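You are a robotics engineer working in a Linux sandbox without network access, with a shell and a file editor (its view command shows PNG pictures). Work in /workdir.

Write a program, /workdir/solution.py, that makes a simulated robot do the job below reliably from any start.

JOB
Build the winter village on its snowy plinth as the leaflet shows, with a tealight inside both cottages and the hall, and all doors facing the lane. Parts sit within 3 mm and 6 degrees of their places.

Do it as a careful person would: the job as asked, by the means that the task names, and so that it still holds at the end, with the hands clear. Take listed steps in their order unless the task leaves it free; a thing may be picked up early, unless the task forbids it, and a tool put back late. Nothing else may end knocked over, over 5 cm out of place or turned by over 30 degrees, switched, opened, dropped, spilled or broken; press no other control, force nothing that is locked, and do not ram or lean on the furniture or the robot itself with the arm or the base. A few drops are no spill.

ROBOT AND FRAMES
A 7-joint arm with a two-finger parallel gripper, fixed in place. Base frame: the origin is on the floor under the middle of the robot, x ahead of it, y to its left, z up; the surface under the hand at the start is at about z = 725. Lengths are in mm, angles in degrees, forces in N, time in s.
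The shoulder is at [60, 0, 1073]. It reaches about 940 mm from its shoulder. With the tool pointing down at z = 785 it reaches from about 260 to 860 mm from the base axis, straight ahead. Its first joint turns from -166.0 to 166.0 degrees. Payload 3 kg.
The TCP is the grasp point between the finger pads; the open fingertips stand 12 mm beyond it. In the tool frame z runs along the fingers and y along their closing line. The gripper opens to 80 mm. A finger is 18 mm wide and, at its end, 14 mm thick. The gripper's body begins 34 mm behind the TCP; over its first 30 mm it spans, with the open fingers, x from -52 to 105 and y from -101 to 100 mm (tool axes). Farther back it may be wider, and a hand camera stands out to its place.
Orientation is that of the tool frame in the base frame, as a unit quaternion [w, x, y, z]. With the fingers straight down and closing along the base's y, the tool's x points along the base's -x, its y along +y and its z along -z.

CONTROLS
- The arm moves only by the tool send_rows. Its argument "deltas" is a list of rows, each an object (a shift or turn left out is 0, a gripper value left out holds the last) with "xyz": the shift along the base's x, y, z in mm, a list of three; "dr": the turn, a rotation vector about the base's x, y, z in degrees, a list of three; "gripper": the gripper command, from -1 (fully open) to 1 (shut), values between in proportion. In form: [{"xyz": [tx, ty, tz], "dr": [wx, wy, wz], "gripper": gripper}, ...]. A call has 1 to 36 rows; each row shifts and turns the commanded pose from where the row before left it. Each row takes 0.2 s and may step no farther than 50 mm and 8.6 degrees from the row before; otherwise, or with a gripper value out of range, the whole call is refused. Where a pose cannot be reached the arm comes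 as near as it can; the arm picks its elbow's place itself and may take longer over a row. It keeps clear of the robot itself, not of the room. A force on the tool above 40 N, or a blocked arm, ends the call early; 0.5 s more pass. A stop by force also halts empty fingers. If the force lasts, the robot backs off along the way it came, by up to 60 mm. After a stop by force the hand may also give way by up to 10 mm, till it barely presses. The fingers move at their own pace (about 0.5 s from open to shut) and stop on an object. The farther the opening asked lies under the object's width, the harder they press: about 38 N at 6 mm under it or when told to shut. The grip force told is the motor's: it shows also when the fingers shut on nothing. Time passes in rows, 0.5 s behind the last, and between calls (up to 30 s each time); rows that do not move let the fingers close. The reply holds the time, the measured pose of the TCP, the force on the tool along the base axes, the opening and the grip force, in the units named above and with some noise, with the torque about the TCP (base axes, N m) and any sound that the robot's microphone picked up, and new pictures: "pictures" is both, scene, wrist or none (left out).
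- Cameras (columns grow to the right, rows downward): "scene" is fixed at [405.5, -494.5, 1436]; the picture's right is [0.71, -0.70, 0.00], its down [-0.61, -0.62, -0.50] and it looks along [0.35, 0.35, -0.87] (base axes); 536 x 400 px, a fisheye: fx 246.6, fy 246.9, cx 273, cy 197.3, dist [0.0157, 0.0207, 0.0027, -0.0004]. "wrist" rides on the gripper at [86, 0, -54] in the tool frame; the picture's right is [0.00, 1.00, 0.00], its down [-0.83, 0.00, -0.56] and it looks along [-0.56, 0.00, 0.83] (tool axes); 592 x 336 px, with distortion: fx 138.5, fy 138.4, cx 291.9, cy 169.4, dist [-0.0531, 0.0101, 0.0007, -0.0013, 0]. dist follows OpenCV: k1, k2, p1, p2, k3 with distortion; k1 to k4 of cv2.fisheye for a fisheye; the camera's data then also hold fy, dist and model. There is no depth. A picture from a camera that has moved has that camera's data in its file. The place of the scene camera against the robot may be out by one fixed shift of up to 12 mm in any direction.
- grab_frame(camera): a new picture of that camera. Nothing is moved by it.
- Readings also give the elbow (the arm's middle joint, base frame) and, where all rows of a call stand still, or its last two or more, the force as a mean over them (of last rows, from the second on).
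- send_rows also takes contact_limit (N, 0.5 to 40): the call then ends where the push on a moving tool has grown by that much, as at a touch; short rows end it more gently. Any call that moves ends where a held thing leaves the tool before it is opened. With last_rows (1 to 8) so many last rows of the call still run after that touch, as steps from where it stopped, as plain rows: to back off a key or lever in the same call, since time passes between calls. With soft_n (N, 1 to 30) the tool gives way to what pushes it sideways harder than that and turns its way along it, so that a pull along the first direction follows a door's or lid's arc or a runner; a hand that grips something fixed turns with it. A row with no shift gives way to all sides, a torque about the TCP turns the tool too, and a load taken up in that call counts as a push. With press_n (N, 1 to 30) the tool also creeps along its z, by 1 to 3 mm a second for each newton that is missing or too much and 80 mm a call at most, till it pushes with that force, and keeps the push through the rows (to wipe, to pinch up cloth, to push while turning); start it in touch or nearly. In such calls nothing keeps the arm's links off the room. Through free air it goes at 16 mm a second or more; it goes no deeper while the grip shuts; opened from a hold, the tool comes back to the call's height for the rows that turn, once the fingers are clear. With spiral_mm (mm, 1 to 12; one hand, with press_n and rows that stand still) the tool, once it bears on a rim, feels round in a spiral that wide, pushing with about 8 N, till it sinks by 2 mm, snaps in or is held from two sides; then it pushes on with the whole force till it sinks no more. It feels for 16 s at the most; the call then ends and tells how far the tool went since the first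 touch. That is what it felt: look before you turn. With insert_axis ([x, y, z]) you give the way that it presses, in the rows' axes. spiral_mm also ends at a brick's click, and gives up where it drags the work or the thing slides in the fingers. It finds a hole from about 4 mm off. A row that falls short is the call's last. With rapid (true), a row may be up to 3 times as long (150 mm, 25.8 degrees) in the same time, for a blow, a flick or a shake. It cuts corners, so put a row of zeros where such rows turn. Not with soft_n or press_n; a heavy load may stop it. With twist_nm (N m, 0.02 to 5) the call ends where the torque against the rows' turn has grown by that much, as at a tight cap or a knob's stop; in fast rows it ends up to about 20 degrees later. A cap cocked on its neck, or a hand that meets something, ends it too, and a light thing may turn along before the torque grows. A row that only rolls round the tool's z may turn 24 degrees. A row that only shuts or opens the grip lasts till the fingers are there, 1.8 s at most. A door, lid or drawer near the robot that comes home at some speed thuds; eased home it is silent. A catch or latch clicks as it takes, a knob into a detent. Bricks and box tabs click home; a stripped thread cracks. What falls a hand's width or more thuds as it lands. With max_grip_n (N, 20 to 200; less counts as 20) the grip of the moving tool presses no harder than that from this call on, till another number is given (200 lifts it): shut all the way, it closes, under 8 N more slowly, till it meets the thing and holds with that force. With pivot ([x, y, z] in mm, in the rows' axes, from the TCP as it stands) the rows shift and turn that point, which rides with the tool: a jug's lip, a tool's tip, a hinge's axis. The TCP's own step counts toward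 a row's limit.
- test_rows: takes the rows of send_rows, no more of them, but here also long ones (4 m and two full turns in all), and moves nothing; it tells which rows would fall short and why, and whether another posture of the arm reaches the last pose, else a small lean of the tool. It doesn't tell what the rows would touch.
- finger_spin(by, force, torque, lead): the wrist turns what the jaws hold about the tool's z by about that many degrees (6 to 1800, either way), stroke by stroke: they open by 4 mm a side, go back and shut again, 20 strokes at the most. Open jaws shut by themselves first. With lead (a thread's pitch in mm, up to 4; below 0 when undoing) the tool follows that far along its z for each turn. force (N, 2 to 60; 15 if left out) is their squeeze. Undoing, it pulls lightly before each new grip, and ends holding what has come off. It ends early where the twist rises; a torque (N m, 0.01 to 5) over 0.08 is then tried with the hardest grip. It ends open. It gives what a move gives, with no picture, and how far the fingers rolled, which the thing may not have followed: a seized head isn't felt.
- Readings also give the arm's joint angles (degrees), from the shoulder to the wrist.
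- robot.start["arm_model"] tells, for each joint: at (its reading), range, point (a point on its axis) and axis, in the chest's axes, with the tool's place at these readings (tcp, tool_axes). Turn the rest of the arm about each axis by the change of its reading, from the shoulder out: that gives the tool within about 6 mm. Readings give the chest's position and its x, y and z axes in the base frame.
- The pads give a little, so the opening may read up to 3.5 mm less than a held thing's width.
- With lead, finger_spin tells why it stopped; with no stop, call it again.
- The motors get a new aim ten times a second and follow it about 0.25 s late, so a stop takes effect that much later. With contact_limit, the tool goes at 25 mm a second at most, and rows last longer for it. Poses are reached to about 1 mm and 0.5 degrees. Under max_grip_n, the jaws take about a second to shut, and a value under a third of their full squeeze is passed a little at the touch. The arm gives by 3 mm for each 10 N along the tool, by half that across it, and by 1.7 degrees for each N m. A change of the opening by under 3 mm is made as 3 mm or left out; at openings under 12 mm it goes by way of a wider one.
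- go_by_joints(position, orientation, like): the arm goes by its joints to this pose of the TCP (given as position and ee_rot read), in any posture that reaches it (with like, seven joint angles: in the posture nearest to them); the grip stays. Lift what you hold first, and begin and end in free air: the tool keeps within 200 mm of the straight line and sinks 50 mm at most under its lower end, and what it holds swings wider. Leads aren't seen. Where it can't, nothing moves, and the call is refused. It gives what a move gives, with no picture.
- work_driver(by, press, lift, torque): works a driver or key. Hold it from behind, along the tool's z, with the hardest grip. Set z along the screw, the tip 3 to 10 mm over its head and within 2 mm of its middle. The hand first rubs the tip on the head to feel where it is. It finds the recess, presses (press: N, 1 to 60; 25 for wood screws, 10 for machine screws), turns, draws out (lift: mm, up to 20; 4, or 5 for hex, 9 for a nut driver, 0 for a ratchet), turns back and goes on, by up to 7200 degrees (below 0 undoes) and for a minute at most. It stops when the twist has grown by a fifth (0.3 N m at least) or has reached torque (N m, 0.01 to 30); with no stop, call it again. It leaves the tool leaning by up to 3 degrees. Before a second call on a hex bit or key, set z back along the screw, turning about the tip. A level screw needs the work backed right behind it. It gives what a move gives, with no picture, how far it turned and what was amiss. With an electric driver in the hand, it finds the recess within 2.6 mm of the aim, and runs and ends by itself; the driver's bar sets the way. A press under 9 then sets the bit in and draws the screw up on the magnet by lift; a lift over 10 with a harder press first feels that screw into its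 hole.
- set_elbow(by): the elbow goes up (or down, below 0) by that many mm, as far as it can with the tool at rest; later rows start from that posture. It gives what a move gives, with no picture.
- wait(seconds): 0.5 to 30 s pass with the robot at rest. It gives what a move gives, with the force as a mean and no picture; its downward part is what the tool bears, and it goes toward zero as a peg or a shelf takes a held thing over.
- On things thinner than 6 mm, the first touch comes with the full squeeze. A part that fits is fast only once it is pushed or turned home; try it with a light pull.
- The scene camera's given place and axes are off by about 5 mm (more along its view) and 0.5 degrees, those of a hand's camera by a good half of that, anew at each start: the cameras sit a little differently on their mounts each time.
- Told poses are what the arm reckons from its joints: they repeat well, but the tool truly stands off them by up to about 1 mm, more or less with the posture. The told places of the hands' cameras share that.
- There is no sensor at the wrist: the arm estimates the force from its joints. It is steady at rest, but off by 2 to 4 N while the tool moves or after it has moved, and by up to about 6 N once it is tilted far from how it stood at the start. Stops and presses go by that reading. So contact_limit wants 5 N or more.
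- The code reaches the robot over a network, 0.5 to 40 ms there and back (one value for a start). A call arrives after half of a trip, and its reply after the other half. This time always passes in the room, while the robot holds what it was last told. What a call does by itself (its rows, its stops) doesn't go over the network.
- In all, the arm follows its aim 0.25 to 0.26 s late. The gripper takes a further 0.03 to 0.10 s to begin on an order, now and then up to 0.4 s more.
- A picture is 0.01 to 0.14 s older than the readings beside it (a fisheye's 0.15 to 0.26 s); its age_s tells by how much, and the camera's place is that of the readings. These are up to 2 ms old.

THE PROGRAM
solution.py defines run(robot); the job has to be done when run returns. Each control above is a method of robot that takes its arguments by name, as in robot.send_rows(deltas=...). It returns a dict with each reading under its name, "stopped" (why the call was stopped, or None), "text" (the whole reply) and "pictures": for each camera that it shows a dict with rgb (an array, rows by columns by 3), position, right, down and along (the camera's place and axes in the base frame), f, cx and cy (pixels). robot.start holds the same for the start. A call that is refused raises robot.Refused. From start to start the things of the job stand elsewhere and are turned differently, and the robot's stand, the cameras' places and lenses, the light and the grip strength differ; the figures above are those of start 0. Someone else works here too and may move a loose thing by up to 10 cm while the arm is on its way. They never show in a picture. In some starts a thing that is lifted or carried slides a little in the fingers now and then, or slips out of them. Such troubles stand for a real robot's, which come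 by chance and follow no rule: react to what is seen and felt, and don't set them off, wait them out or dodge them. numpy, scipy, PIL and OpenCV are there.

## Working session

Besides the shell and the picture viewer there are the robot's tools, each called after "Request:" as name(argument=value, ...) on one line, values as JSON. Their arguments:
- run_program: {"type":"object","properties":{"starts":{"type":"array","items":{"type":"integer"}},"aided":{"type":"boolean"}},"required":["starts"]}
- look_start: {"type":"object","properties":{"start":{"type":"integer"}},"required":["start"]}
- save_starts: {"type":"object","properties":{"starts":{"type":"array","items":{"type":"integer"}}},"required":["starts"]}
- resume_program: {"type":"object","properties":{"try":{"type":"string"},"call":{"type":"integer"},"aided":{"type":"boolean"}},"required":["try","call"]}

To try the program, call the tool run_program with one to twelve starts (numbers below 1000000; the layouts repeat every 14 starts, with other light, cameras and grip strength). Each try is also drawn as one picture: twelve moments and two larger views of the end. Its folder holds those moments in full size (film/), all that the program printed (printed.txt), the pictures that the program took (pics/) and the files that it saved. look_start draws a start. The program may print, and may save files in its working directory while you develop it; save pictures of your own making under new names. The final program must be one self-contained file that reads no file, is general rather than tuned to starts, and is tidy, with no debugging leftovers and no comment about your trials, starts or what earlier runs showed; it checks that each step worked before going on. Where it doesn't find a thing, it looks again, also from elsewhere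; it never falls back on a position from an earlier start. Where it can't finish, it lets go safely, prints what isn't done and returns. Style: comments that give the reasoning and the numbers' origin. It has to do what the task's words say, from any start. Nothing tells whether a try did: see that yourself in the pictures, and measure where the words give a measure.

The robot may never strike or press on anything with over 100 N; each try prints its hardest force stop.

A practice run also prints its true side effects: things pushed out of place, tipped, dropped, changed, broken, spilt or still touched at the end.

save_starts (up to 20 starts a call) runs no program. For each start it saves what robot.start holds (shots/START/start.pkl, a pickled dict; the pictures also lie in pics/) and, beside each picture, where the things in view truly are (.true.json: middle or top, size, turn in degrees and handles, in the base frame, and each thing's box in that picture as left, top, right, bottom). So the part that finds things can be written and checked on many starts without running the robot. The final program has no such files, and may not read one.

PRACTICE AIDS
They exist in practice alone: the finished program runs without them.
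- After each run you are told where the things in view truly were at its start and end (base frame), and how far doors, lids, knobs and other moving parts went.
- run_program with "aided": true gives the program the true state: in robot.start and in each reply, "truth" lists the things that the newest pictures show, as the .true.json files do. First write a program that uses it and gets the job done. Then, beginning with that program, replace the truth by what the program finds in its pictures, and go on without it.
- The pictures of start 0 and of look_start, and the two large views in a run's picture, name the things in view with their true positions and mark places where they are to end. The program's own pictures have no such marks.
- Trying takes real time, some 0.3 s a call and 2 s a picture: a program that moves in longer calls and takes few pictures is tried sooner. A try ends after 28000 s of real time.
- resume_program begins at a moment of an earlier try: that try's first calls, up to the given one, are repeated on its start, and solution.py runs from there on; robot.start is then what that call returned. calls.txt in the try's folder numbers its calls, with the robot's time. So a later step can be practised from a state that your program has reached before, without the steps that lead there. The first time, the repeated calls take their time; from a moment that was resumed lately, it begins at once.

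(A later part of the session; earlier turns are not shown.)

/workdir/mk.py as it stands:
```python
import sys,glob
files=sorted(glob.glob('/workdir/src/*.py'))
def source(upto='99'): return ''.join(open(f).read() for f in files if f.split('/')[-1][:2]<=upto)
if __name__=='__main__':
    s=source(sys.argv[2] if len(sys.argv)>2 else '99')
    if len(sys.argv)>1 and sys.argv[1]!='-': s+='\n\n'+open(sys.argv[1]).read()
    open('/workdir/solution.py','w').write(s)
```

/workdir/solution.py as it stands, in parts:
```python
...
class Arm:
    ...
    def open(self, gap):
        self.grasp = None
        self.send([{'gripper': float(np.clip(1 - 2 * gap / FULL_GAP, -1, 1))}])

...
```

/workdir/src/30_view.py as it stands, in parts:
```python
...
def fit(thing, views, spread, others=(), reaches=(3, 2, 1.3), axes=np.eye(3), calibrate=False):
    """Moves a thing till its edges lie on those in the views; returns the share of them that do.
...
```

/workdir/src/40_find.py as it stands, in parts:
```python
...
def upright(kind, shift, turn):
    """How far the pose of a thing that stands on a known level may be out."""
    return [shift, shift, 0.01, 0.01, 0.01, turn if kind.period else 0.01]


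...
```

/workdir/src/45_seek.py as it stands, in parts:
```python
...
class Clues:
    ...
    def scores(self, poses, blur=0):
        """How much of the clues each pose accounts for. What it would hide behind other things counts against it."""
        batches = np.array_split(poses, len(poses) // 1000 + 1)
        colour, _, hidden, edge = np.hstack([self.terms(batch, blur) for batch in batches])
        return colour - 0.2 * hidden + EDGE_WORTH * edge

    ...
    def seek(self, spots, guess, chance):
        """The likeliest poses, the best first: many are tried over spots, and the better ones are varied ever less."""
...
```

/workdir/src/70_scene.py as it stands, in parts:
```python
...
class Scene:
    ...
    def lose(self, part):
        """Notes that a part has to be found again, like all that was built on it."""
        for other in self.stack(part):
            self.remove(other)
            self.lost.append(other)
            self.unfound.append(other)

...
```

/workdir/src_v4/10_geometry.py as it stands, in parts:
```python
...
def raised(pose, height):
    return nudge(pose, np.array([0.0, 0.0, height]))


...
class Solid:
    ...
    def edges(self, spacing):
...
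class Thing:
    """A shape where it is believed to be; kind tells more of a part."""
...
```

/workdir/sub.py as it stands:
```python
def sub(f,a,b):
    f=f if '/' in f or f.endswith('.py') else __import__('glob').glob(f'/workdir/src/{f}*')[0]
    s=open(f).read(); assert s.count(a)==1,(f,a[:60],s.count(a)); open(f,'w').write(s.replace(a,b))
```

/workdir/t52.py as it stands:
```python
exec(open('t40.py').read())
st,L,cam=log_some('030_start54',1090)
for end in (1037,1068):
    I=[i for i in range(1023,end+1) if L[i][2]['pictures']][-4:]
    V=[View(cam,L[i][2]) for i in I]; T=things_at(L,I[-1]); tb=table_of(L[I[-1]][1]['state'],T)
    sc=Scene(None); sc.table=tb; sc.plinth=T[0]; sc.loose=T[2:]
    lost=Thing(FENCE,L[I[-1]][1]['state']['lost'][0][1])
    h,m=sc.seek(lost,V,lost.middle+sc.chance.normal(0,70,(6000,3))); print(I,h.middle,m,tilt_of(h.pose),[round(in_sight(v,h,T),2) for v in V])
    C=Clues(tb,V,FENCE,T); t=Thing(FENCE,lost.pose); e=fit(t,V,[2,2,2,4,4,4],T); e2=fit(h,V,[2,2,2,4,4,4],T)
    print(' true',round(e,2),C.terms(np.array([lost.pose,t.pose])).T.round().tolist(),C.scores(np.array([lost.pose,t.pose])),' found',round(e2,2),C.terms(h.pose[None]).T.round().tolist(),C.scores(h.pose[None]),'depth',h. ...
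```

```bash
cd /workdir && python - <<'E'
from sub import sub
sub('70','''                trials = [Thing(part.kind, raised(part.pose, height)) for height in (0, 4)]
                best = max(trials, key=lambda trial: fit(trial, shown, [3, 3, 3, 6, 6, 2], others, (5, 4, 3, 2, 1.3)))
                # The pictures put a seated part's corners within 3 mm of their places.
                if np.linalg.norm(best.corners - part.corners, axis=1).max() > 4.5:
                    self.lose(part)
''','''                seated = fit(Thing(part.kind, part.pose), shown, upright(part.kind, 1, 1), others)
                trials = [Thing(part.kind, raised(part.pose, height)) for height in (0, 4)]
                shares = [fit(trial, shown, [3, 3, 3, 6, 6, 2], others, (5, 4, 3, 2, 1.3)) for trial in trials]
                # A free fit takes a seated part's corners up to 4 mm off, but then finds hardly more of its edges.
                if (np.linalg.norm(trials[np.argmax(shares)].corners - part.corners, axis=1).max() > 4.5
                        and max(shares) > seated + 0.09):
                    self.lose(part)
''')
sub('70','''        parts = [Thing(lost.kind, pose) for pose in clues.seek(spots, lost.pose, self.chance)]
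        shares = np.array([fit(part, views, [2, 2, 2, 4, 4, 4], self.things) for part in parts])
        best = np.argmax(shares * clues.scores(np.array([part.pose for part in parts])))
''','''        parts = [Thing(lost.kind, pose) for pose in (lost.pose, *clues.seek(spots, lost.pose, self.chance))]
        shares = np.array([fit(part, views, [2, 2, 2, 4, 4, 4], self.things) for part in parts])
        merits = shares * clues.scores(np.array([part.pose for part in parts]))
        # Of poses that fit about alike, the last known one is the likeliest.
        merits[0] *= 1.3
        best = np.argmax(merits)
''')
E
python t52.py; awk 'length>120' src/*.py; cat src/60_plan.py
```

```text
[1026, 1029, 1032, 1037] [405.44 144.78 758.12] 0.580789089307864 0.6061065754851981 [np.float64(1.0), np.float64(1.0), np.float64(1.0), np.float64(1.0)]
 true 0.57 [[361.0, 7578.0, 110.0, 34.0], [131.0, 7596.0, 94.0, 60.0]] [542.69 471.84]  found 0.57 [[63.0, 7605.0, 85.0, 58.0]] [395.36] depth 7.5423082426082395
[1056, 1059, 1062, 1068] [404.94 145.6  758.3 ] 0.6999570941850508 1.2129424970241447 [np.float64(1.0), np.float64(0.0), np.float64(0.67), np.float64(0.64)]
 true 0.51 [[1966.0, 5519.0, 549.0, 20.0], [2098.0, 5606.0, 512.0, 18.0]] [1976.65 2104.89]  found 0.53 [[2062.0, 5687.0, 412.0, 18.0]] [2087.25] depth 6.800222425772835


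# --------------------------------------------------------------------------------------- grips

LEANS = (0, 12, -12, 24, -24, 35, -35, 45, -45)
PAD = np.array([[x, 0, z] for x in np.arange(-8.5, 9) for z in np.arange(-9.5, 12)])    # a point per mm^2
TIPS = rectangle(18, 0, 12)
SLIDE = 6.0             # a grip should outlast the part's sliding down by so much
FALLEN = 25.0           # from this tilt on, a part is stood up before it is carried to its seat
ENTRY = 30.0            # the hand goes so far along its fingers onto a part that does not stand

# A way to hold a part, with all the poses of the tool on it that the part's symmetry makes alike.
# rest is the part's pose over a spot on the table where the grip can set it down.
Grip = collections.namedtuple('Grip', 'merit width poses rest', defaults=[np.eye(4)])


def opening(width):
    """Wide enough for the errors of a close look, without reaching far towards the neighbours."""
    return min(width + 12, FULL_GAP)


def release(width):
    """Enough to let go of a part. The jaws get to an opening under 12 only by way of a wider one."""
    return float(np.clip(width + 6, 13, FULL_GAP))


def hand_at(tool, gap):
    return [Thing(fingers(round(gap)), tool), Thing(HAND_BODY, tool)]


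def entry_to(tool, part):
    """The pose from which the hand goes onto a part; it comes down to that pose from above."""
    return backed(tool, ENTRY if tilt_of(part.pose) > 5 else 0)


def firmness(faces, lean, spots):
    """How well pads with this lean hold the faces (up to 1), for spots of the TCP; x runs along the faces."""
    x, _, z = np.moveaxis(carry(tool_frame(lean=lean), PAD) + spots[:, None], -1, 0)
    # A turned part is touched along a line, which the pads' give widens to a few millimetres.
    touch, after = ((np.abs(x) <= max(faces.run, 3)) & (height >= faces.bottom) & (height <= faces.top)
                    for height in (z, z + SLIDE))
    middle = (x * touch).sum(axis=1) / np.maximum(touch.sum(axis=1), 1)
    merit = (np.sqrt(touch.mean(axis=1)) + np.sqrt(after.mean(axis=1))) / 2
    merit -= np.abs(middle) / 80 + np.abs(middle - spots[:, 0]) / 60
    return np.where(touch.sum(axis=1) >= 30, merit, 0)


def awkwardness(faces):
    """A wide grip leaves the open fingers little room, and one off the middle lets the part sag."""
    return 0.3 * (faces.width > 70) + abs(faces.aside) / 120


def fits_on(kind, tool, width):
    """Whether the hand, at this pose on a part or a little deeper, touches it with nothing but the pads' faces."""
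    part = Thing(kind, frame())
    return (Thing(HAND_BODY, tool).gap_to(part, 5) > 4
            and all(hand_at(backed(tool, way), width + 4)[0].gap_to(part, 2) > 1.5 for way in (0, -3)))


@functools.cache
def grips(kind):
    """The ways to hold a kind of part so that it can be set into its seat, the best first."""
    found, repeat = [], 360 if kind.front else kind.period or 15
    for faces, lean in itertools.product(kind.faces, LEANS):
        shifts = (0, -0.6 * faces.run, 0.6 * faces.run) if faces.run > 15 else (0, -4, 4)
        heights = np.arange(kind.tips[0], kind.tips[1] + 0.5)[::-1] - carry(tool_frame(lean=lean), TIPS)[:, 2].min()
        for first, shift in itertools.product([yaw for yaw in faces.yaws if yaw < faces.yaws[0] + repeat], shifts):
            spots, options = np.array([[shift, faces.aside, height] for height in heights]), []
            for merit, spot in zip(firmness(faces, lean, spots), spots):
                # A lower grip has less room round it, so it is kept only if it holds better.
                tool = tool_frame(spot, 0, lean)
                if (merit > (options[-1][0] + 0.005 if options else 0.2)
                        and fits_on(kind, frame(yaw=first) @ tool, faces.width)):
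                    options.append((merit, tool))
            for merit, tool in options[::-4]:
                poses = [frame(yaw=yaw) @ tool for yaw in range(first, first + 360, repeat)]
                # A leaning hand strains the wrist.
                found.append(Grip(merit - abs(lean) / 120 - awkwardness(faces), faces.width, poses))
    return sorted(found, key=lambda grip: -grip.merit)


def on_the_mat(kind, pose):
    """The pose, shifted so that the part rests on the origin."""
    part = Thing(kind, pose)
    return nudge(pose, -np.r_[part.middle[:2], part.bottom])


def resting(kind, tool, lean, limit, width):
    """The pose nearest to upright in which a part can be set down with the hand clear of the table.

    tool is the hand's pose on the part and lean its lean there; over the table it leans up to limit.
    """
    for leaning in np.clip(lean, -limit, limit) * np.linspace(1, 0, 16):
        rest = on_the_mat(kind, nudge(frame(), np.r_[0, 0, 0, (lean - leaning) * tool[:3, 1]]))
        pads, body = hand_at(rest @ tool, opening(width))
        if pads.bottom > 2 and body.bottom > 7:
            break
    return rest


def toppled(kind, rest, push):
    """The tilt at which a part ends if it is let go in a pose, and pushed by some degrees the wrong way."""
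    up, tilts = rest[2, :3], np.radians(np.arange(181))
    ups = np.outer(np.cos(tilts), (0, 0, 1)) + np.outer(np.sin(tilts), unit(up * (1, 1, 0) + (1e-6, 0, 0)))
    heights = ((kind.centroid - kind.shape.corners) @ ups.T).max(axis=0)
    tilt = min(round(tilt_of(rest)) + push, 179)
    way = 1 if heights[tilt + 1] < heights[tilt] else -1
    while 0 <= tilt + way <= 180 and heights[tilt + way] < heights[tilt]:
        tilt += way
    return tilt


def fallen_grips(part, table):
    """The ways to take a fallen part with the closing line level, each with the hand's lean on the part."""
    for faces in part.kind.faces:
        # A thin part that lies flat leaves the pads only a narrow band between itself and the table.
        step = 2.0 if faces.run > 5 else 1.0
        spots = np.array([[x, faces.aside, z] for x in np.arange(-faces.run - 12, faces.run + 12.1, step)
                          for z in np.arange(faces.bottom - 9, faces.top + 10, step)])
        for yaw, lean in itertools.product(faces.yaws, (*LEANS, 30, -30)):
            side = part.pose @ frame(yaw=yaw)
            if abs(side[2, 1]) > (0.5 if part.kind.period else 0.135):
                continue
            lean = wrap(lean + np.degrees(np.arctan2(-side[2, 0], side[2, 2])))
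            pads = hand_at(side @ tool_frame(lean=lean), opening(faces.width))[0]
            tips = carry(side, spots)[:, 2] - side[2, 3] + pads.bottom - table.pose[2, 3]
            merits, least, count = firmness(faces, lean, spots), 1.8, 0
            # Of equally firm spots, the one nearer to the part's top leaves the hand more room.
            for index in np.argsort(-merits - spots[:, 2] / 500):
                if merits[index] < 0.1 or tips[index] < least or count == 3:
                    continue
                tool = frame(yaw=yaw) @ tool_frame(spots[index], 0, lean)
                if (Thing(pads.shape, part.pose @ tool).gap_to(table.plinth, 2) == 2
                        and all(fits_on(part.kind, backed(tool, way), faces.width) for way in (0, 10, 20, ENTRY))):
                    yield Grip(merits[index] - awkwardness(faces), faces.width, [tool]), lean
                    # Higher spots are offered too, in case the part lies on something.
                    least, count = tips[index] + 1.5 * (1 + count), count + 1


def righting_grips(part, table):
    """The ways to turn a fallen part about the closing line so that it comes to rest nearer to upright."""
    found = []
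    for grip, lean in fallen_grips(part, table) if tilt_of(part.pose) > FALLEN else ():
        # The arm gets to a steeper lean in few places, so that is the second choice, and a near thing the last.
        for limit, push, lack in ((46, 7, 0), (60, 7, 0.2), (60, 2, 0.5)):
            rest = resting(part.kind, grip.poses[0], lean, limit, grip.width)
            end = toppled(part.kind, rest, push)
            if end < tilt_of(part.pose) - 20:
                lack += (end + abs(tilt_of(rest) - end)) / 100
                found.append(grip._replace(merit=grip.merit - lack, rest=rest))
                break
    return sorted(found, key=lambda grip: -grip.merit)


def shifting_grips(part, table):
    """The ways to take a part elsewhere: upright if it about stands, else as it lies."""
    if tilt_of(part.pose) <= FALLEN:
        return grips(part.kind)
    found = [grip._replace(merit=grip.merit - (180 - tilt_of(part.pose @ grip.poses[0])) / 120,
                           rest=on_the_mat(part.kind, part.pose)) for grip, _ in fallen_grips(part, table)]
    return sorted(found, key=lambda grip: -grip.merit)


# ------------------------------------------------------------------------------------ planning

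ROOM_WORTH = 0.6        # what ample room for the hand is worth against a full grip
SIDE_ROOM, HEADROOM = 14.0, 15.0    # beside and over things on the way; rows cut corners by half of that
PUSH = 30.0             # so far a part is pushed when the fingers cannot get round it
STRIDE = 25.0           # between the poses of a route, which the side room bridges

# The tool's pose on the part, and the part's pose on its seat (or, set aside, in the base frame).
Plan = collections.namedtuple('Plan', 'merit width grip turn')


class Relief:
    """How high things stand over each point of the table, widened by the room that is kept beside them."""

    CELL, CELLS = 4.0, 600

    def __init__(self, table, things, floor):
        self.into = invert(table.pose)
        heights = np.full((self.CELLS, self.CELLS), floor, np.float32)
        for thing in things:
            points = carry(thing.pose, thing.shape.cloud(5))
            np.maximum.at(heights, self.cells(points), points[:, 2])
        width = 2 * round(SIDE_ROOM / self.CELL) + 1
        self.heights = cv2.dilate(heights, cv2.getStructuringElement(cv2.MORPH_ELLIPSE, (width, width)))
        places = (np.arange(self.CELLS) - self.CELLS // 2) * self.CELL
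        # Behind the mat stands the wall. What stands on the next table is unknown, so it is given a wide berth.
        self.heights[np.abs(places) > table.size[0] / 2 + 100] = floor + 100
        self.heights[:, places > table.size[1] / 2 - 10] = 5000

    def cells(self, points):
        cells = (points @ self.into[:2, :3].T + self.into[:2, 3]) / self.CELL + self.CELLS // 2
        return tuple(np.moveaxis(cells.astype(int).clip(0, self.CELLS - 1), -1, 0))

    def under(self, points):
        return self.heights[self.cells(points)]


class Planner:
    """Chooses grips and ways that keep the hand off everything on and behind the table."""

    def __init__(self, table, kinematics):
        self.table, self.kinematics = table, kinematics
        self.chance = np.random.default_rng(0)
        self.whim = 0.0         # the say that chance has in choosing grips and spots, so that no failure repeats itself
        # The tool's yaw against the arm's plane when the last joint is in the middle of its range.
        self.untwisted = -(kinematics.low[6] + kinematics.high[6]) / 2
        # The mat's far edge, where the wall stands, is found to about 10 mm.
        wall = Shape([(None, box(3000, 100, -100, 1500, y=table.size[1] / 2 + 40))], spacing=500)
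        top = Shape([(None, box(3000, 3000, -100, 0))], spacing=500)
        self.bounds = [Thing(wall, table.pose), Thing(top, table.pose)]

    def room(self, tool, gap, things, care=1.0, margins=(1.5, 4)):
        """How freely the hand stands: 1 with ample room, 0 where it might touch.

        care scales what counts as ample, and margins are the least for the fingers and for the body.
        """
        room = 1.0
        for piece, least, more in zip(hand_at(tool, gap), margins, (5.5 * care, 12 * care)):
            for thing in (*things, *self.bounds):
                distance = piece.gap_to(thing, least + more)
                if least < distance < least + more:
                    # Heights are known better than places, so less is needed underneath.
                    distance = max(distance, Thing(piece.shape, raised(piece.pose, more)).gap_to(thing, least + more))
                room = min(room, (distance - least) / more)
                if room <= 0:
                    return 0.0
        return room

    def reaches(self, tool, things, care=1.0):
        """Whether the arm gets to a pose with its forearm clear of things and of the table."""
        joints = self.kinematics.posture(tool, care)
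        if joints is None:
            return False
        # The arm's own choice of its elbow's place shifts the forearm a little.
        balls, least = self.kinematics.forearm(joints), FOREARM + 5 + 10 * care
        return all(thing.shape.distance(carry(invert(thing.pose), balls)).min() > least
                   for thing in (*things, self.bounds[1]) if thing.top > balls[:, 2].min() - least)

    def twist(self, tool):
        """About how far the last joint is from the middle of its range."""
        return wrap(yaw_of(tool) - self.kinematics.azimuth(tool[:3, 3]) - self.untwisted)

    def best_pose(self, part, grip, gap, things, care, dislike):
        """Of a grip's poses on a part, the best that the arm reaches, after what it lacks; or None."""
        rated = []
        for pose in grip.poses:
            tool = part.pose @ pose
            room = self.room(tool, gap, things, care)
            if room > 0 and tilt_of(part.pose) > 5:
                room = min(room, self.room(entry_to(tool, part), gap, things, care))
            if room > 0 and (lack := dislike(tool)) < np.inf:
                rated.append((lack + ROOM_WORTH * (1 - room) + 0.05 * (self.twist(tool) / 150) ** 2, pose))
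        for lack, pose in sorted(rated, key=lambda entry: entry[0]):
            tool = part.pose @ pose
            way = (tool, raised(entry_to(tool, part), 65), raised(entry_to(tool, part), 130))
            if all(self.reaches(stop, things) for stop in way):
                return lack, pose
        return None

    def picking(self, part, grip, things, failed):
        def dislike(tool):
            # A pose that has failed is disliked, and so is one in which the camera cannot see the part.
            # After a second failure it is ruled out.
            repeats = sum(np.linalg.norm(step_between(tool, pose) * np.repeat([1, 0.5], 3)) < 10 for pose in failed)
            hidden = any(thing.hides(tool[None, :3, 3], carry(tool, CAMERA_PLACE)) for thing in things)
            return 0.3 * (repeats + hidden) + self.chance.uniform(0, self.whim) if repeats < 2 else np.inf

        return self.best_pose(part, grip, opening(grip.width), things, 1.0, dislike)

    def blockers(self, part, choices, things):
        """The fewest things that would have to go for the hand to take a part by one of the grips in choices."""
        fixed, options = [self.table.plinth, *self.table.leaflet], []
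        for grip in choices:
            for pose in grip.poses:
                tools, gap = (part.pose @ pose, entry_to(part.pose @ pose, part)), opening(grip.width)
                if self.picking(part, grip._replace(poses=[pose]), fixed, ()):
                    options.append([thing for thing in things if thing is not part and not (
                        all(self.room(tool, gap, [thing]) for tool in tools) and self.reaches(tools[0], [thing]))])
        return min(options, key=len, default=[])

    def placing(self, part, grip, things):
        def dislike(tool):
            # Facing the plinth's middle, the camera sees the most of it.
            return 0.04 * (1 + tool[:2, 0] @ unit(self.table.plinth.middle - tool[:3, 3])[:2])

        # What is built is known more closely than what is loose.
        return self.best_pose(part, grip, release(grip.width), things, 0.3, dislike)

    def plan(self, part, seat, things, failed=()):
        """The best grip that both takes a part and sets it on its seat, unlike the poses that failed."""
        others, best = [thing for thing in things if thing is not part], None
        for grip in grips(part.kind):
            if best and grip.merit < best.merit + 0.05:
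                break
            place = self.placing(Thing(part.kind, seat), grip, others)
            if place and not (best and grip.merit - place[0] <= best.merit):
                pick = self.picking(part, grip, others, failed)
                if pick and not (best and grip.merit - place[0] - pick[0] <= best.merit):
                    best = Plan(grip.merit - place[0] - pick[0], grip.width, pick[1], place[1] @ invert(pick[1]))
        return best

    def free_spots(self, near, things):
        """Places on the mat with room round them, within easy reach and off its edges, the best first."""
        points = grid(self.table.pose, *self.table.size, 10)
        taken = Relief(self.table, things, 0).under(points) > 0
        room = np.minimum(10 * cv2.distanceTransform((~taken).astype(np.uint8), cv2.DIST_L2, 5), 100)
        radius = np.linalg.norm(points[..., :2] - self.kinematics.shoulder[:2], axis=2)
        merit = room - np.linalg.norm(points - near, axis=2) / 10 - (np.abs(radius - 530) - 130).clip(0) / 2
        merit -= (110 - self.table.inside(points)).clip(0) + self.chance.uniform(0, 300 * self.whim, merit.shape)
        spots = []
        for index in np.argsort(-merit, axis=None):
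            point = points.reshape(-1, 3)[index]
            if room.flat[index] > 25 and all(np.linalg.norm(point - spot) > 50 for spot in spots) and len(spots) < 10:
                spots.append(point)
        return spots

    def rests(self, kind, grip, tool, things):
        """Poses on the mat in which a part can be set down that is held with a grip, now at tool."""
        for spot in self.free_spots(tool[:3, 3], things):
            for turn in (0, 45, -45, 90, -90, 135, -135, 180):
                yaw = yaw_of(tool) + turn - yaw_of(grip.rest @ grip.poses[0])
                part = Thing(kind, frame(spot, yaw) @ grip.rest)
                if all(part.gap_to(thing, 15) >= 15 for thing in things):
                    place = self.best_pose(part, grip, opening(grip.width), things, 1.0, lambda _: 0)
                    if place and place[0] < 0.2:
                        yield part.pose

    def plan_aside(self, part, choices, things, failed=(), suits=lambda pose: True):
        """A plan that takes a part by one of the grips in choices to a free spot, in a pose that suits."""
        others, picks = [thing for thing in things if thing is not part], []
        for grip in choices:
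            if len(picks) >= 3 and grip.merit < max(picks, key=lambda entry: entry[0])[0]:
                break
            if pick := self.picking(part, grip, others, failed):
                picks.append((grip.merit - pick[0], grip._replace(poses=[pick[1]])))
        for merit, grip in sorted(picks, key=lambda entry: -entry[0])[:6]:
            tool, load = part.pose @ grip.poses[0], Thing(part.kind, invert(grip.poses[0]))
            for pose in itertools.islice(self.rests(part.kind, grip, tool, others), 24):
                goal = raised(pose @ grip.poses[0], HEADROOM)
                if suits(pose) and self.route(tool, goal, grip.width, others, self.table.pose[2, 3], load):
                    return Plan(merit, grip.width, grip.poses[0], pose)
        return None

    def plan_push(self, part, things):
        """The first and last pose of shut fingers that push a part to where it has more room; or None."""
        others, ways = [thing for thing in things if thing is not part], []
        for heading in range(0, 360, 15):
            way = frame(yaw=heading)[:3, 0]
            # Lifted a little, the part does not count as meeting what it rests on.
            moved = [Thing(part.kind, nudge(part.pose, share * PUSH * way + (0, 0, 3))) for share in (0.3, 0.6, 1)]
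            gaps = [min(thing.gap_to(other, PUSH) for other in others) for thing in moved]
            if min(gaps) > 0 and self.table.inside(moved[-1].middle) > 60:
                ways.append((gaps[-1] + self.chance.uniform(0, 8), heading, way))
        for _, heading, way in sorted(ways, key=lambda entry: -entry[0]):
            rear = ((part.corners - part.middle) @ way).min()
            heights = np.arange(part.bottom + 4, part.top - 2, 2)[:16]
            for aside, tips, turn in itertools.product((0, 18, -18, 36, -36), heights, ANY_SIDE):
                # The shut fingers reach 9 or 14 ahead of the TCP, and start 7 short of the part.
                spot = carry(frame(part.middle, heading), [rear - (21 if turn % 180 else 16), aside, 0])
                start = tool_frame([*spot[:2], tips + 12], heading + turn)
                poses = [nudge(start, distance * way) for distance in np.linspace(0, PUSH + 7, 4)]
                if (all(self.room(pose, 0, others) for pose in poses) and self.room(start, 0, [part])
                        and any(hand_at(pose, 0)[0].gap_to(part, 1) < 0 for pose in poses[:-1])
                        and all(self.reaches(pose, things) for pose in (start, poses[-1], raised(start, 100)))):
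                    return start, poses[-1]
        return None

    def route(self, start, goal, gap, things, floor, load=None):
        """Poses from over start to over goal that keep the hand over floor and off things; or None."""
        return Router(self, start, goal, gap, things, floor, load).best_route()


class Router:
    """Seeks the cheapest way between two poses of the tool.

    A way is a list of stops that hold x, y, the twist, and the tool's tilt as a rotation vector; the
    heights follow from the relief. A load (given in the tool's frame) goes as low and as far from
    the table's edges as can be, so that neither it nor anything else comes to harm if it slips.
    """

    def __init__(self, planner, start, goal, gap, things, floor, load):
        self.planner, self.kinematics, self.things, self.load = planner, planner.kinematics, things, load
        self.relief = Relief(planner.table, things, floor)
        self.heights = start[2, 3], goal[2, 3]
        self.first, self.last = (np.r_[tool[:2, 3], planner.twist(tool), Rotation.from_matrix(
            (frame(yaw=-yaw_of(tool)) @ tool @ tool_frame())[:3, :3]).as_rotvec(True)] for tool in (start, goal))
        self.cloud = np.vstack([HAND_BODY.cloud(16), fingers(round(gap)).cloud(7)]
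                               + ([carry(load.pose, load.shape.cloud(7))] if load else []))

    def ways(self):
        """Straight or by one point, and with the hand's turn timed variously."""
        first, last = self.first, self.last
        yield [first, last]
        low, high = sorted(self.kinematics.azimuth(stop) for stop in (first, last))
        points = [carry(frame(self.kinematics.shoulder, azimuth), [radius, 0, 0])[:2]
                  for radius in range(340, 781, 70) for azimuth in np.arange(low - 12, high + 20, 4000 / radius)]
        for point in [first[:2], last[:2], *points]:
            before, after = np.linalg.norm(point - first[:2]) + 1, np.linalg.norm(point - last[:2]) + 1
            for shares in ((before / (before + after),), (0, 1), (0,), (1,)):
                stops = [np.r_[point, first[2:] + share * (last - first)[2:]] for share in shares]
                yield [first, *stops, last]
                if np.abs([first[3:], last[3:]]).max() > 15 and shares[0] == 0:
                    # A leaning tool cannot be turned all round everywhere.
                    yield [first, *(stop * (1, 1, 1, 0, 0, 0) for stop in stops), last]

    @staticmethod
    def strides(stops):
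        """How many rows each leg of a way takes."""
        legs = np.diff(stops, axis=0)
        return np.maximum(np.linalg.norm(legs[:, :2], axis=1) / STRIDE, np.linalg.norm(legs[:, 2:], axis=1) / 7)

    def rated(self, stops):
        """The cost of a way, and its poses."""
        legs = [np.linspace(first, last, int(count) + 2)[1:]
                for first, last, count in zip(stops, stops[1:], self.strides(stops))]
        rows = np.vstack([stops[0], *legs])
        yaws = rows[:, 2] + self.kinematics.azimuth(rows.T) + self.planner.untwisted
        poses = np.tile(np.eye(4), (len(rows), 1, 1))
        poses[:, :3, :3] = (Rotation.from_euler('z', yaws[:, None], True)
                            * Rotation.from_rotvec(rows[:, 3:], True)).as_matrix() @ tool_frame()[:3, :3]
        poses[:, :2, 3] = rows[:, :2]
        points = carry_all(poses, self.cloud)
        needs = np.pad((self.relief.under(points) - points[..., 2]).max(axis=1) + HEADROOM, 1, 'edge')
        least = np.linspace(*self.heights, len(rows))
        least[1:-1] *= self.load is None
        poses[:, 2, 3] = heights = np.max([needs[:-2], needs[1:-1], needs[2:], least], axis=0)
        costs = 1 + np.abs(np.diff(heights, prepend=self.heights[0])) / 45
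        if self.load:
            corners = carry_all(poses, self.load.corners)
            falls = corners[..., 2].min(axis=1) - self.planner.table.pose[2, 3]
            margins = self.planner.table.inside(corners.mean(axis=1)) - falls / 2
            costs *= (1 + (falls / 35) ** 2) * (1 + 6 * ramp(margins, 60, 0))
        return costs.sum() + abs(heights[-1] - self.heights[1]) / 45, poses

    def is_possible(self, poses):
        # Anything higher comes of a way that touches the wall.
        return (poses[:, 2, 3].max() < 1200
                and all(self.planner.reaches(pose, self.things, 0.5) for pose in poses[::-2]))

    def variations(self, stops, cost):
        """Ever cheaper ways that come of bending one by chance, each with its cost and poses."""
        chance, halfway = self.planner.chance, [np.mean(stops[:2], axis=0), np.mean(stops[-2:], axis=0)]
        stops = np.insert(stops, [1, len(stops) - 1], halfway, axis=0)
        for size in np.geomspace(60, 15, 400):
            trial, which = stops.copy(), chance.integers(len(stops) - 2)
            trial[1:-1][which:which + chance.integers(1, 4), :3] += chance.normal(0, size, 3)
            radii = np.linalg.norm(trial[1:-1, :2] - self.kinematics.shoulder[:2], axis=1)
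            if np.abs(trial[1:-1, 2]).max() < 150 and 320 < radii.min() and radii.max() < 790:
                lower, poses = self.rated(trial)
                if lower < cost:
                    stops, cost = trial, lower
                    yield cost, poses

    def best_route(self):
        waiting, best, route, bound = [], None, None, np.inf
        ways = sorted(self.ways(), key=lambda stops: self.strides(stops).sum())
        for number, stops in enumerate(ways):
            # No way costs less than its number of rows, so the best one so far bounds the search.
            if self.strides(stops).sum() < bound:
                waiting.append((*self.rated(stops), stops))
            if number % 40 == 0 or number == len(ways) - 1:
                for cost, poses, way in sorted(waiting, key=lambda entry: entry[0]):
                    if cost < bound and self.is_possible(poses):
                        best, route, bound = way, poses, cost
                waiting = []
        if best and self.load:
            better = [poses for _, poses in self.variations(best, bound)]
            route = next((poses for poses in better[::-2] if self.is_possible(poses)), route)
        return best and list(route)
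```

```bash
cd /workdir && python mk.py x_stat.py && python -c "
import ast;ast.parse(open('solution.py').read())" && df -h /workdir | tail -1 && du -sh runs
```

```text
/dev/vda        252G   11G   71G  13% /
8.7G	runs
```

Request:
run_program(starts=[52,55,56,57,58,59,60,61], aided=true)

```text
start 52: the program ran to its end; ended at 1699 s after 1101 calls; force stops 0; side effects: village blue roof is still touched; picture: runs/031_start52/film.png
truly, at the start (base frame, mm): snowy plinth middle [372.0, 381.0, 736.0], turned -40.0 degrees; battery tealight middle [217.0, 737.0, 743.0], turned -3.0 degrees; red cottage middle [799.0, 72.0, 756.0], turned -43.0 degrees; short snowy roof middle [646.0, 31.0, 754.0], turned 113.0 degrees; battery tealight middle [701.0, 302.0, 743.0], turned -142.0 degrees; cream church hall middle [60.0, 519.0, 756.0], turned -39.0 degrees; long snowy roof middle [149.0, 646.0, 755.0], turned -30.0 degrees; battery tealight middle [389.0, 605.0, 743.0], turned -15.0 degrees; blue cottage middle [-15.0, 607.0, 756.0], turned -79.0 degrees; short snowy roof middle [500.0, 118.0, 754.0], turned -47.0 degrees; cream church tower middle [8.0, 467.0, 769.0], turned -140.0 degrees; brown belfry middle [120.0, 792.0, 744.0], turned 28.0 degrees; teal spire middle [345.0, 813.0, 756.0], turned 129.0 degrees; green wooden fir middle [398.0, 130.0, 762.0], turned -42.0 degrees; green wooden fir middle [770.0, 233.0, 762.0], turned -95.0 degrees; green wooden fir middle [574.0, 82.0, 762.0], turned 135.0 degrees
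truly, at the end (base frame, mm): snowy plinth middle [372.0, 381.0, 736.0], turned -40.0 degrees; red cottage middle [271.0, 518.0, 771.0], turned -40.0 degrees; short snowy roof middle [527.0, 304.0, 824.0], turned 140.0 degrees; battery tealight middle [271.0, 518.0, 753.0], turned 133.0 degrees; cream church hall middle [430.0, 398.0, 771.0], turned -40.0 degrees; long snowy roof middle [430.0, 398.0, 825.0], turned -40.0 degrees; blue cottage middle [527.0, 304.0, 771.0], turned -40.0 degrees; short snowy roof middle [270.0, 517.0, 858.0], turned 140.0 degrees; cream church tower middle [357.0, 459.0, 784.0], turned -40.0 degrees; brown belfry middle [357.0, 459.0, 840.0], turned -40.0 degrees; teal spire middle [351.0, 650.0, 756.0], turned 85.0 degrees; green wooden fir middle [770.0, 233.0, 762.0], turned -95.0 degrees; green wooden fir middle [574.0, 82.0, 762.0], turned 135.0 degrees; black lamp post middle [586.0, 428.0, 763.0], turned -177.0 degrees; black lamp post middle [-17.0, 649.0, 763.0], turned -28.0 degrees; brown picket fence middle [499.0, 514.0, 744.0], turned -37.0 degrees
CRASH
cpu 223 built 10 calls 1101 + 0

start 55: the program ran to its end; ended at 975 s after 615 calls; force stops 0; side effects: none; picture: runs/031_start55/film.png
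truly, at the start (base frame, mm): snowy plinth middle [467.0, 246.0, 736.0], turned -45.0 degrees; battery tealight middle [300.0, 514.0, 743.0], turned 52.0 degrees; red cottage middle [709.0, -92.0, 756.0], turned 152.0 degrees; short snowy roof middle [655.0, 299.0, 754.0], turned -131.0 degrees; battery tealight middle [421.0, 638.0, 743.0], turned -87.0 degrees; cream church hall middle [192.0, 445.0, 756.0], turned -122.0 degrees; long snowy roof middle [252.0, 727.0, 755.0], turned -7.0 degrees; battery tealight middle [555.0, 404.0, 743.0], turned 41.0 degrees; blue cottage middle [219.0, 271.0, 756.0], turned -154.0 degrees; short snowy roof middle [864.0, 14.0, 754.0], turned 67.0 degrees; cream church tower middle [153.0, 345.0, 769.0], turned 56.0 degrees; brown belfry middle [331.0, 580.0, 744.0], turned 140.0 degrees; teal spire middle [94.0, 518.0, 756.0], turned 169.0 degrees; green wooden fir middle [721.0, 57.0, 762.0], turned 110.0 degrees; green wooden fir middle [495.0, -23.0, 762.0], turned -44.0 degrees; green wooden fir middle [773.0, -144.0, 762.0], turned -103.0 degrees
truly, at the end (base frame, mm): snowy plinth middle [467.0, 246.0, 736.0], turned -45.0 degrees; red cottage middle [378.0, 391.0, 771.0], turned -45.0 degrees; short snowy roof middle [378.0, 391.0, 824.0], turned 135.0 degrees; cream church hall middle [527.0, 258.0, 771.0], turned -45.0 degrees; long snowy roof middle [527.0, 258.0, 825.0], turned -45.0 degrees; blue cottage middle [614.0, 156.0, 771.0], turned -45.0 degrees; short snowy roof middle [615.0, 157.0, 824.0], turned 135.0 degrees; cream church tower middle [458.0, 326.0, 784.0], turned -45.0 degrees; brown belfry middle [458.0, 326.0, 840.0], turned 45.0 degrees; teal spire middle [458.0, 326.0, 884.0], turned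 45.0 degrees; green wooden fir middle [554.0, 72.0, 777.0], turned 170.0 degrees; green wooden fir middle [288.0, 337.0, 777.0], turned -73.0 degrees; green wooden fir middle [530.0, 155.0, 777.0], turned -102.0 degrees; black lamp post middle [340.0, 285.0, 777.0], turned 122.0 degrees; black lamp post middle [473.0, 145.0, 778.0], turned 85.0 degrees; brown picket fence middle [398.0, 227.0, 759.0], turned 135.0 degrees
{}
cpu 140 built 18 calls 615 + 0

start 56: the program ran to its end; ended at 846 s after 540 calls; force stops 0; side effects: none; picture: runs/031_start56/film.png
truly, at the start (base frame, mm): snowy plinth middle [424.0, 363.0, 736.0], turned -46.0 degrees; battery tealight middle [512.0, 522.0, 743.0], turned 78.0 degrees; red cottage middle [731.0, 59.0, 756.0], turned -147.0 degrees; short snowy roof middle [865.0, 290.0, 754.0], turned -41.0 degrees; battery tealight middle [438.0, 546.0, 743.0], turned 130.0 degrees; cream church hall middle [171.0, 390.0, 756.0], turned 136.0 degrees; long snowy roof middle [219.0, 645.0, 755.0], turned -60.0 degrees; battery tealight middle [758.0, 297.0, 743.0], turned 134.0 degrees; blue cottage middle [327.0, 680.0, 756.0], turned 59.0 degrees; short snowy roof middle [608.0, 21.0, 754.0], turned 131.0 degrees; cream church tower middle [-12.0, 661.0, 769.0], turned -57.0 degrees; brown belfry middle [181.0, 533.0, 744.0], turned 1.0 degrees; teal spire middle [43.0, 601.0, 756.0], turned -3.0 degrees; green wooden fir middle [641.0, 174.0, 762.0], turned 132.0 degrees; green wooden fir middle [701.0, -56.0, 762.0], turned 30.0 degrees; green wooden fir middle [873.0, 72.0, 762.0], turned -102.0 degrees
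truly, at the end (base frame, mm): snowy plinth middle [424.0, 363.0, 736.0], turned -46.0 degrees; red cottage middle [339.0, 510.0, 771.0], turned -46.0 degrees; short snowy roof middle [569.0, 270.0, 824.0], turned -46.0 degrees; cream church hall middle [483.0, 374.0, 771.0], turned -46.0 degrees; long snowy roof middle [483.0, 374.0, 825.0], turned -46.0 degrees; blue cottage middle [569.0, 270.0, 771.0], turned -46.0 degrees; short snowy roof middle [339.0, 510.0, 824.0], turned 134.0 degrees; cream church tower middle [417.0, 442.0, 784.0], turned -46.0 degrees; brown belfry middle [417.0, 442.0, 840.0], turned 44.0 degrees; teal spire middle [417.0, 442.0, 884.0], turned -46.0 degrees; green wooden fir middle [484.0, 271.0, 777.0], turned 71.0 degrees; green wooden fir middle [247.0, 456.0, 777.0], turned -1.0 degrees; green wooden fir middle [508.0, 186.0, 777.0], turned -133.0 degrees; black lamp post middle [296.0, 405.0, 777.0], turned -13.0 degrees; black lamp post middle [427.0, 261.0, 777.0], turned -68.0 degrees; brown picket fence middle [354.0, 345.0, 759.0], turned -46.0 degrees
{}
cpu 126 built 18 calls 540 + 0

start 57: the program ran to its end; ended at 1112 s after 708 calls; force stops 0; side effects: none; picture: runs/031_start57/film.png
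truly, at the start (base frame, mm): snowy plinth middle [458.0, 354.0, 736.0], turned -45.0 degrees; battery tealight middle [424.0, 603.0, 743.0], turned 20.0 degrees; red cottage middle [640.0, 95.0, 756.0], turned -89.0 degrees; short snowy roof middle [760.0, 190.0, 754.0], turned 46.0 degrees; battery tealight middle [573.0, 464.0, 743.0], turned -76.0 degrees; cream church hall middle [49.0, 570.0, 756.0], turned 5.0 degrees; long snowy roof middle [185.0, 530.0, 755.0], turned 42.0 degrees; battery tealight middle [620.0, 406.0, 743.0], turned -138.0 degrees; blue cottage middle [288.0, 654.0, 756.0], turned -26.0 degrees; short snowy roof middle [677.0, -58.0, 754.0], turned 179.0 degrees; cream church tower middle [210.0, 787.0, 769.0], turned -53.0 degrees; brown belfry middle [444.0, 676.0, 744.0], turned -115.0 degrees; teal spire middle [414.0, 773.0, 756.0], turned -116.0 degrees; green wooden fir middle [402.0, 176.0, 762.0], turned 179.0 degrees; green wooden fir middle [496.0, 65.0, 762.0], turned 94.0 degrees; green wooden fir middle [585.0, -13.0, 762.0], turned -16.0 degrees
truly, at the end (base frame, mm): snowy plinth middle [458.0, 354.0, 736.0], turned -45.0 degrees; red cottage middle [369.0, 499.0, 771.0], turned -45.0 degrees; short snowy roof middle [605.0, 264.0, 824.0], turned -45.0 degrees; cream church hall middle [518.0, 365.0, 771.0], turned -45.0 degrees; long snowy roof middle [518.0, 365.0, 825.0], turned 135.0 degrees; blue cottage middle [605.0, 264.0, 771.0], turned -45.0 degrees; short snowy roof middle [369.0, 500.0, 824.0], turned 135.0 degrees; cream church tower middle [450.0, 433.0, 784.0], turned -45.0 degrees; brown belfry middle [450.0, 433.0, 840.0], turned -45.0 degrees; teal spire middle [451.0, 433.0, 884.0], turned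 135.0 degrees; green wooden fir middle [520.0, 263.0, 777.0], turned 134.0 degrees; green wooden fir middle [545.0, 180.0, 777.0], turned 138.0 degrees; green wooden fir middle [279.0, 445.0, 777.0], turned -46.0 degrees; black lamp post middle [463.0, 252.0, 777.0], turned -70.0 degrees; black lamp post middle [330.0, 393.0, 777.0], turned 77.0 degrees; brown picket fence middle [390.0, 334.0, 759.0], turned -45.0 degrees
{}
cpu 163 built 18 calls 708 + 0

start 58: the program ran to its end; ended at 1073 s after 646 calls; force stops 0; side effects: none; picture: runs/031_start58/film.png
truly, at the start (base frame, mm): snowy plinth middle [392.0, -93.0, 736.0], turned 97.0 degrees; battery tealight middle [662.0, 42.0, 743.0], turned -67.0 degrees; red cottage middle [372.0, -421.0, 756.0], turned 96.0 degrees; short snowy roof middle [588.0, -627.0, 754.0], turned 124.0 degrees; battery tealight middle [618.0, -71.0, 743.0], turned 142.0 degrees; cream church hall middle [383.0, 416.0, 756.0], turned 144.0 degrees; long snowy roof middle [413.0, 281.0, 755.0], turned -26.0 degrees; battery tealight middle [661.0, -231.0, 743.0], turned 43.0 degrees; blue cottage middle [584.0, 152.0, 756.0], turned -20.0 degrees; short snowy roof middle [670.0, -442.0, 754.0], turned 91.0 degrees; cream church tower middle [576.0, 374.0, 769.0], turned -59.0 degrees; brown belfry middle [296.0, 219.0, 744.0], turned 158.0 degrees; teal spire middle [531.0, 265.0, 756.0], turned 60.0 degrees; green wooden fir middle [544.0, -393.0, 762.0], turned -76.0 degrees; green wooden fir middle [454.0, -512.0, 762.0], turned -179.0 degrees; green wooden fir middle [564.0, -169.0, 762.0], turned 60.0 degrees
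truly, at the end (base frame, mm): snowy plinth middle [392.0, -93.0, 736.0], turned 97.0 degrees; red cottage middle [373.0, -262.0, 771.0], turned 97.0 degrees; short snowy roof middle [332.0, 68.0, 824.0], turned 97.0 degrees; cream church hall middle [339.0, -66.0, 771.0], turned 97.0 degrees; long snowy roof middle [339.0, -66.0, 825.0], turned 97.0 degrees; blue cottage middle [332.0, 69.0, 771.0], turned 97.0 degrees; short snowy roof middle [374.0, -262.0, 824.0], turned 97.0 degrees; cream church tower middle [350.0, -160.0, 784.0], turned 97.0 degrees; brown belfry middle [350.0, -161.0, 840.0], turned 97.0 degrees; teal spire middle [349.0, -161.0, 884.0], turned 7.0 degrees; green wooden fir middle [398.0, 16.0, 777.0], turned -84.0 degrees; green wooden fir middle [430.0, 98.0, 777.0], turned 158.0 degrees; green wooden fir middle [477.0, -274.0, 777.0], turned 142.0 degrees; black lamp post middle [468.0, -202.0, 777.0], turned 155.0 degrees; black lamp post middle [450.0, -10.0, 777.0], turned 170.0 degrees; brown picket fence middle [458.0, -120.0, 759.0], turned 97.0 degrees
{}
cpu 157 built 18 calls 646 + 0

start 59: the program ran to its end; ended at 917 s after 569 calls; force stops 0; side effects: none; picture: runs/031_start59/film.png
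truly, at the start (base frame, mm): snowy plinth middle [391.0, -161.0, 736.0], turned 87.0 degrees; battery tealight middle [629.0, -43.0, 743.0], turned 17.0 degrees; red cottage middle [643.0, -633.0, 756.0], turned -21.0 degrees; short snowy roof middle [337.0, -564.0, 754.0], turned -26.0 degrees; battery tealight middle [583.0, -124.0, 743.0], turned 174.0 degrees; cream church hall middle [312.0, 224.0, 756.0], turned 31.0 degrees; long snowy roof middle [478.0, 163.0, 755.0], turned -61.0 degrees; battery tealight middle [587.0, -342.0, 743.0], turned -122.0 degrees; blue cottage middle [679.0, 286.0, 756.0], turned 82.0 degrees; short snowy roof middle [414.0, -675.0, 754.0], turned 89.0 degrees; cream church tower middle [316.0, 351.0, 769.0], turned 3.0 degrees; brown belfry middle [610.0, 59.0, 744.0], turned -127.0 degrees; teal spire middle [567.0, 338.0, 756.0], turned -14.0 degrees; green wooden fir middle [641.0, -439.0, 762.0], turned -22.0 degrees; green wooden fir middle [594.0, -536.0, 762.0], turned -91.0 degrees; green wooden fir middle [718.0, -541.0, 762.0], turned 167.0 degrees
truly, at the end (base frame, mm): snowy plinth middle [391.0, -161.0, 736.0], turned 87.0 degrees; red cottage middle [343.0, -325.0, 771.0], turned 87.0 degrees; short snowy roof middle [359.0, 9.0, 824.0], turned -92.0 degrees; cream church hall middle [343.0, -126.0, 771.0], turned 87.0 degrees; long snowy roof middle [343.0, -126.0, 825.0], turned 87.0 degrees; blue cottage middle [359.0, 8.0, 771.0], turned 87.0 degrees; short snowy roof middle [344.0, -324.0, 824.0], turned 88.0 degrees; cream church tower middle [338.0, -222.0, 784.0], turned 87.0 degrees; brown belfry middle [338.0, -221.0, 840.0], turned 177.0 degrees; teal spire middle [338.0, -222.0, 884.0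], turned -93.0 degrees; green wooden fir middle [415.0, -55.0, 777.0], turned -55.0 degrees; green wooden fir middle [444.0, -354.0, 777.0], turned 11.0 degrees; green wooden fir middle [461.0, 20.0, 777.0], turned -1.0 degrees; black lamp post middle [462.0, -89.0, 777.0], turned -126.0 degrees; black lamp post middle [447.0, -282.0, 777.0], turned -15.0 degrees; brown picket fence middle [451.0, -199.0, 759.0], turned 88.0 degrees
{}
cpu 129 built 18 calls 569 + 0

start 60: the program ran to its end; ended at 798 s after 526 calls; force stops 0; side effects: none; picture: runs/031_start60/film.png
truly, at the start (base frame, mm): snowy plinth middle [511.0, -100.0, 736.0], turned -90.0 degrees; battery tealight middle [688.0, -105.0, 743.0], turned 36.0 degrees; red cottage middle [528.0, -398.0, 756.0], turned -58.0 degrees; short snowy roof middle [739.0, -398.0, 754.0], turned 158.0 degrees; battery tealight middle [670.0, -31.0, 743.0], turned 10.0 degrees; cream church hall middle [353.0, 286.0, 756.0], turned -82.0 degrees; long snowy roof middle [757.0, 248.0, 755.0], turned 60.0 degrees; battery tealight middle [664.0, -261.0, 743.0], turned 118.0 degrees; blue cottage middle [675.0, 69.0, 756.0], turned -180.0 degrees; short snowy roof middle [368.0, -510.0, 754.0], turned 138.0 degrees; cream church tower middle [359.0, 1.0, 769.0], turned -119.0 degrees; brown belfry middle [530.0, 270.0, 744.0], turned 4.0 degrees; teal spire middle [485.0, 333.0, 756.0], turned 92.0 degrees; green wooden fir middle [431.0, -380.0, 762.0], turned 24.0 degrees; green wooden fir middle [639.0, -452.0, 762.0], turned 144.0 degrees; green wooden fir middle [557.0, -502.0, 762.0], turned -150.0 degrees
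truly, at the end (base frame, mm): snowy plinth middle [511.0, -100.0, 736.0], turned -90.0 degrees; red cottage middle [551.0, 65.0, 771.0], turned -90.0 degrees; short snowy roof middle [551.0, 65.0, 824.0], turned 90.0 degrees; cream church hall middle [561.0, -134.0, 771.0], turned -90.0 degrees; long snowy roof middle [561.0, -134.0, 825.0], turned 90.0 degrees; blue cottage middle [552.0, -268.0, 771.0], turned -90.0 degrees; short snowy roof middle [552.0, -268.0, 824.0], turned 90.0 degrees; cream church tower middle [561.0, -38.0, 784.0], turned -90.0 degrees; brown belfry middle [561.0, -38.0, 840.0], turned -90.0 degrees; teal spire middle [561.0, -39.0, 884.0], turned 90.0 degrees; green wooden fir middle [491.0, -209.0, 777.0], turned 9.0 degrees; green wooden fir middle [448.0, -285.0, 777.0], turned -155.0 degrees; green wooden fir middle [448.0, 90.0, 777.0], turned -177.0 degrees; black lamp post middle [449.0, 18.0, 777.0], turned -149.0 degrees; black lamp post middle [444.0, -176.0, 777.0], turned -168.0 degrees; brown picket fence middle [448.0, -65.0, 759.0], turned 90.0 degrees
{}
cpu 97 built 18 calls 526 + 0

start 61: the program ran to its end; ended at 983 s after 605 calls; force stops 0; side effects: none; picture: runs/031_start61/film.png
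truly, at the start (base frame, mm): snowy plinth middle [503.0, 291.0, 736.0], turned -45.0 degrees; battery tealight middle [657.0, 383.0, 743.0], turned 135.0 degrees; red cottage middle [790.0, -141.0, 756.0], turned -145.0 degrees; short snowy roof middle [742.0, 65.0, 754.0], turned 102.0 degrees; battery tealight middle [781.0, 256.0, 743.0], turned -50.0 degrees; cream church hall middle [192.0, 396.0, 756.0], turned 107.0 degrees; long snowy roof middle [285.0, 503.0, 755.0], turned 76.0 degrees; battery tealight middle [727.0, 305.0, 743.0], turned 11.0 degrees; blue cottage middle [313.0, 676.0, 756.0], turned -163.0 degrees; short snowy roof middle [656.0, -89.0, 754.0], turned -90.0 degrees; cream church tower middle [223.0, 736.0, 769.0], turned 48.0 degrees; brown belfry middle [158.0, 549.0, 744.0], turned 176.0 degrees; teal spire middle [245.0, 628.0, 756.0], turned 43.0 degrees; green wooden fir middle [921.0, 182.0, 762.0], turned 52.0 degrees; green wooden fir middle [848.0, -25.0, 762.0], turned 39.0 degrees; green wooden fir middle [904.0, 43.0, 762.0], turned -58.0 degrees
truly, at the end (base frame, mm): snowy plinth middle [503.0, 291.0, 736.0], turned -45.0 degrees; red cottage middle [414.0, 437.0, 771.0], turned -45.0 degrees; short snowy roof middle [650.0, 200.0, 824.0], turned 134.0 degrees; cream church hall middle [562.0, 303.0, 771.0], turned -45.0 degrees; long snowy roof middle [562.0, 303.0, 825.0], turned 135.0 degrees; blue cottage middle [650.0, 200.0, 771.0], turned -45.0 degrees; short snowy roof middle [415.0, 437.0, 824.0], turned -45.0 degrees; cream church tower middle [494.0, 370.0, 784.0], turned -45.0 degrees; brown belfry middle [494.0, 370.0, 840.0], turned 135.0 degrees; teal spire middle [494.0, 370.0, 884.0], turned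 -45.0 degrees; green wooden fir middle [589.0, 116.0, 777.0], turned 119.0 degrees; green wooden fir middle [324.0, 381.0, 777.0], turned 9.0 degrees; green wooden fir middle [565.0, 200.0, 777.0], turned -43.0 degrees; black lamp post middle [508.0, 189.0, 777.0], turned -27.0 degrees; black lamp post middle [376.0, 330.0, 777.0], turned -19.0 degrees; brown picket fence middle [433.0, 271.0, 759.0], turned -45.0 degrees
{}
cpu 156 built 18 calls 605 + 0
```

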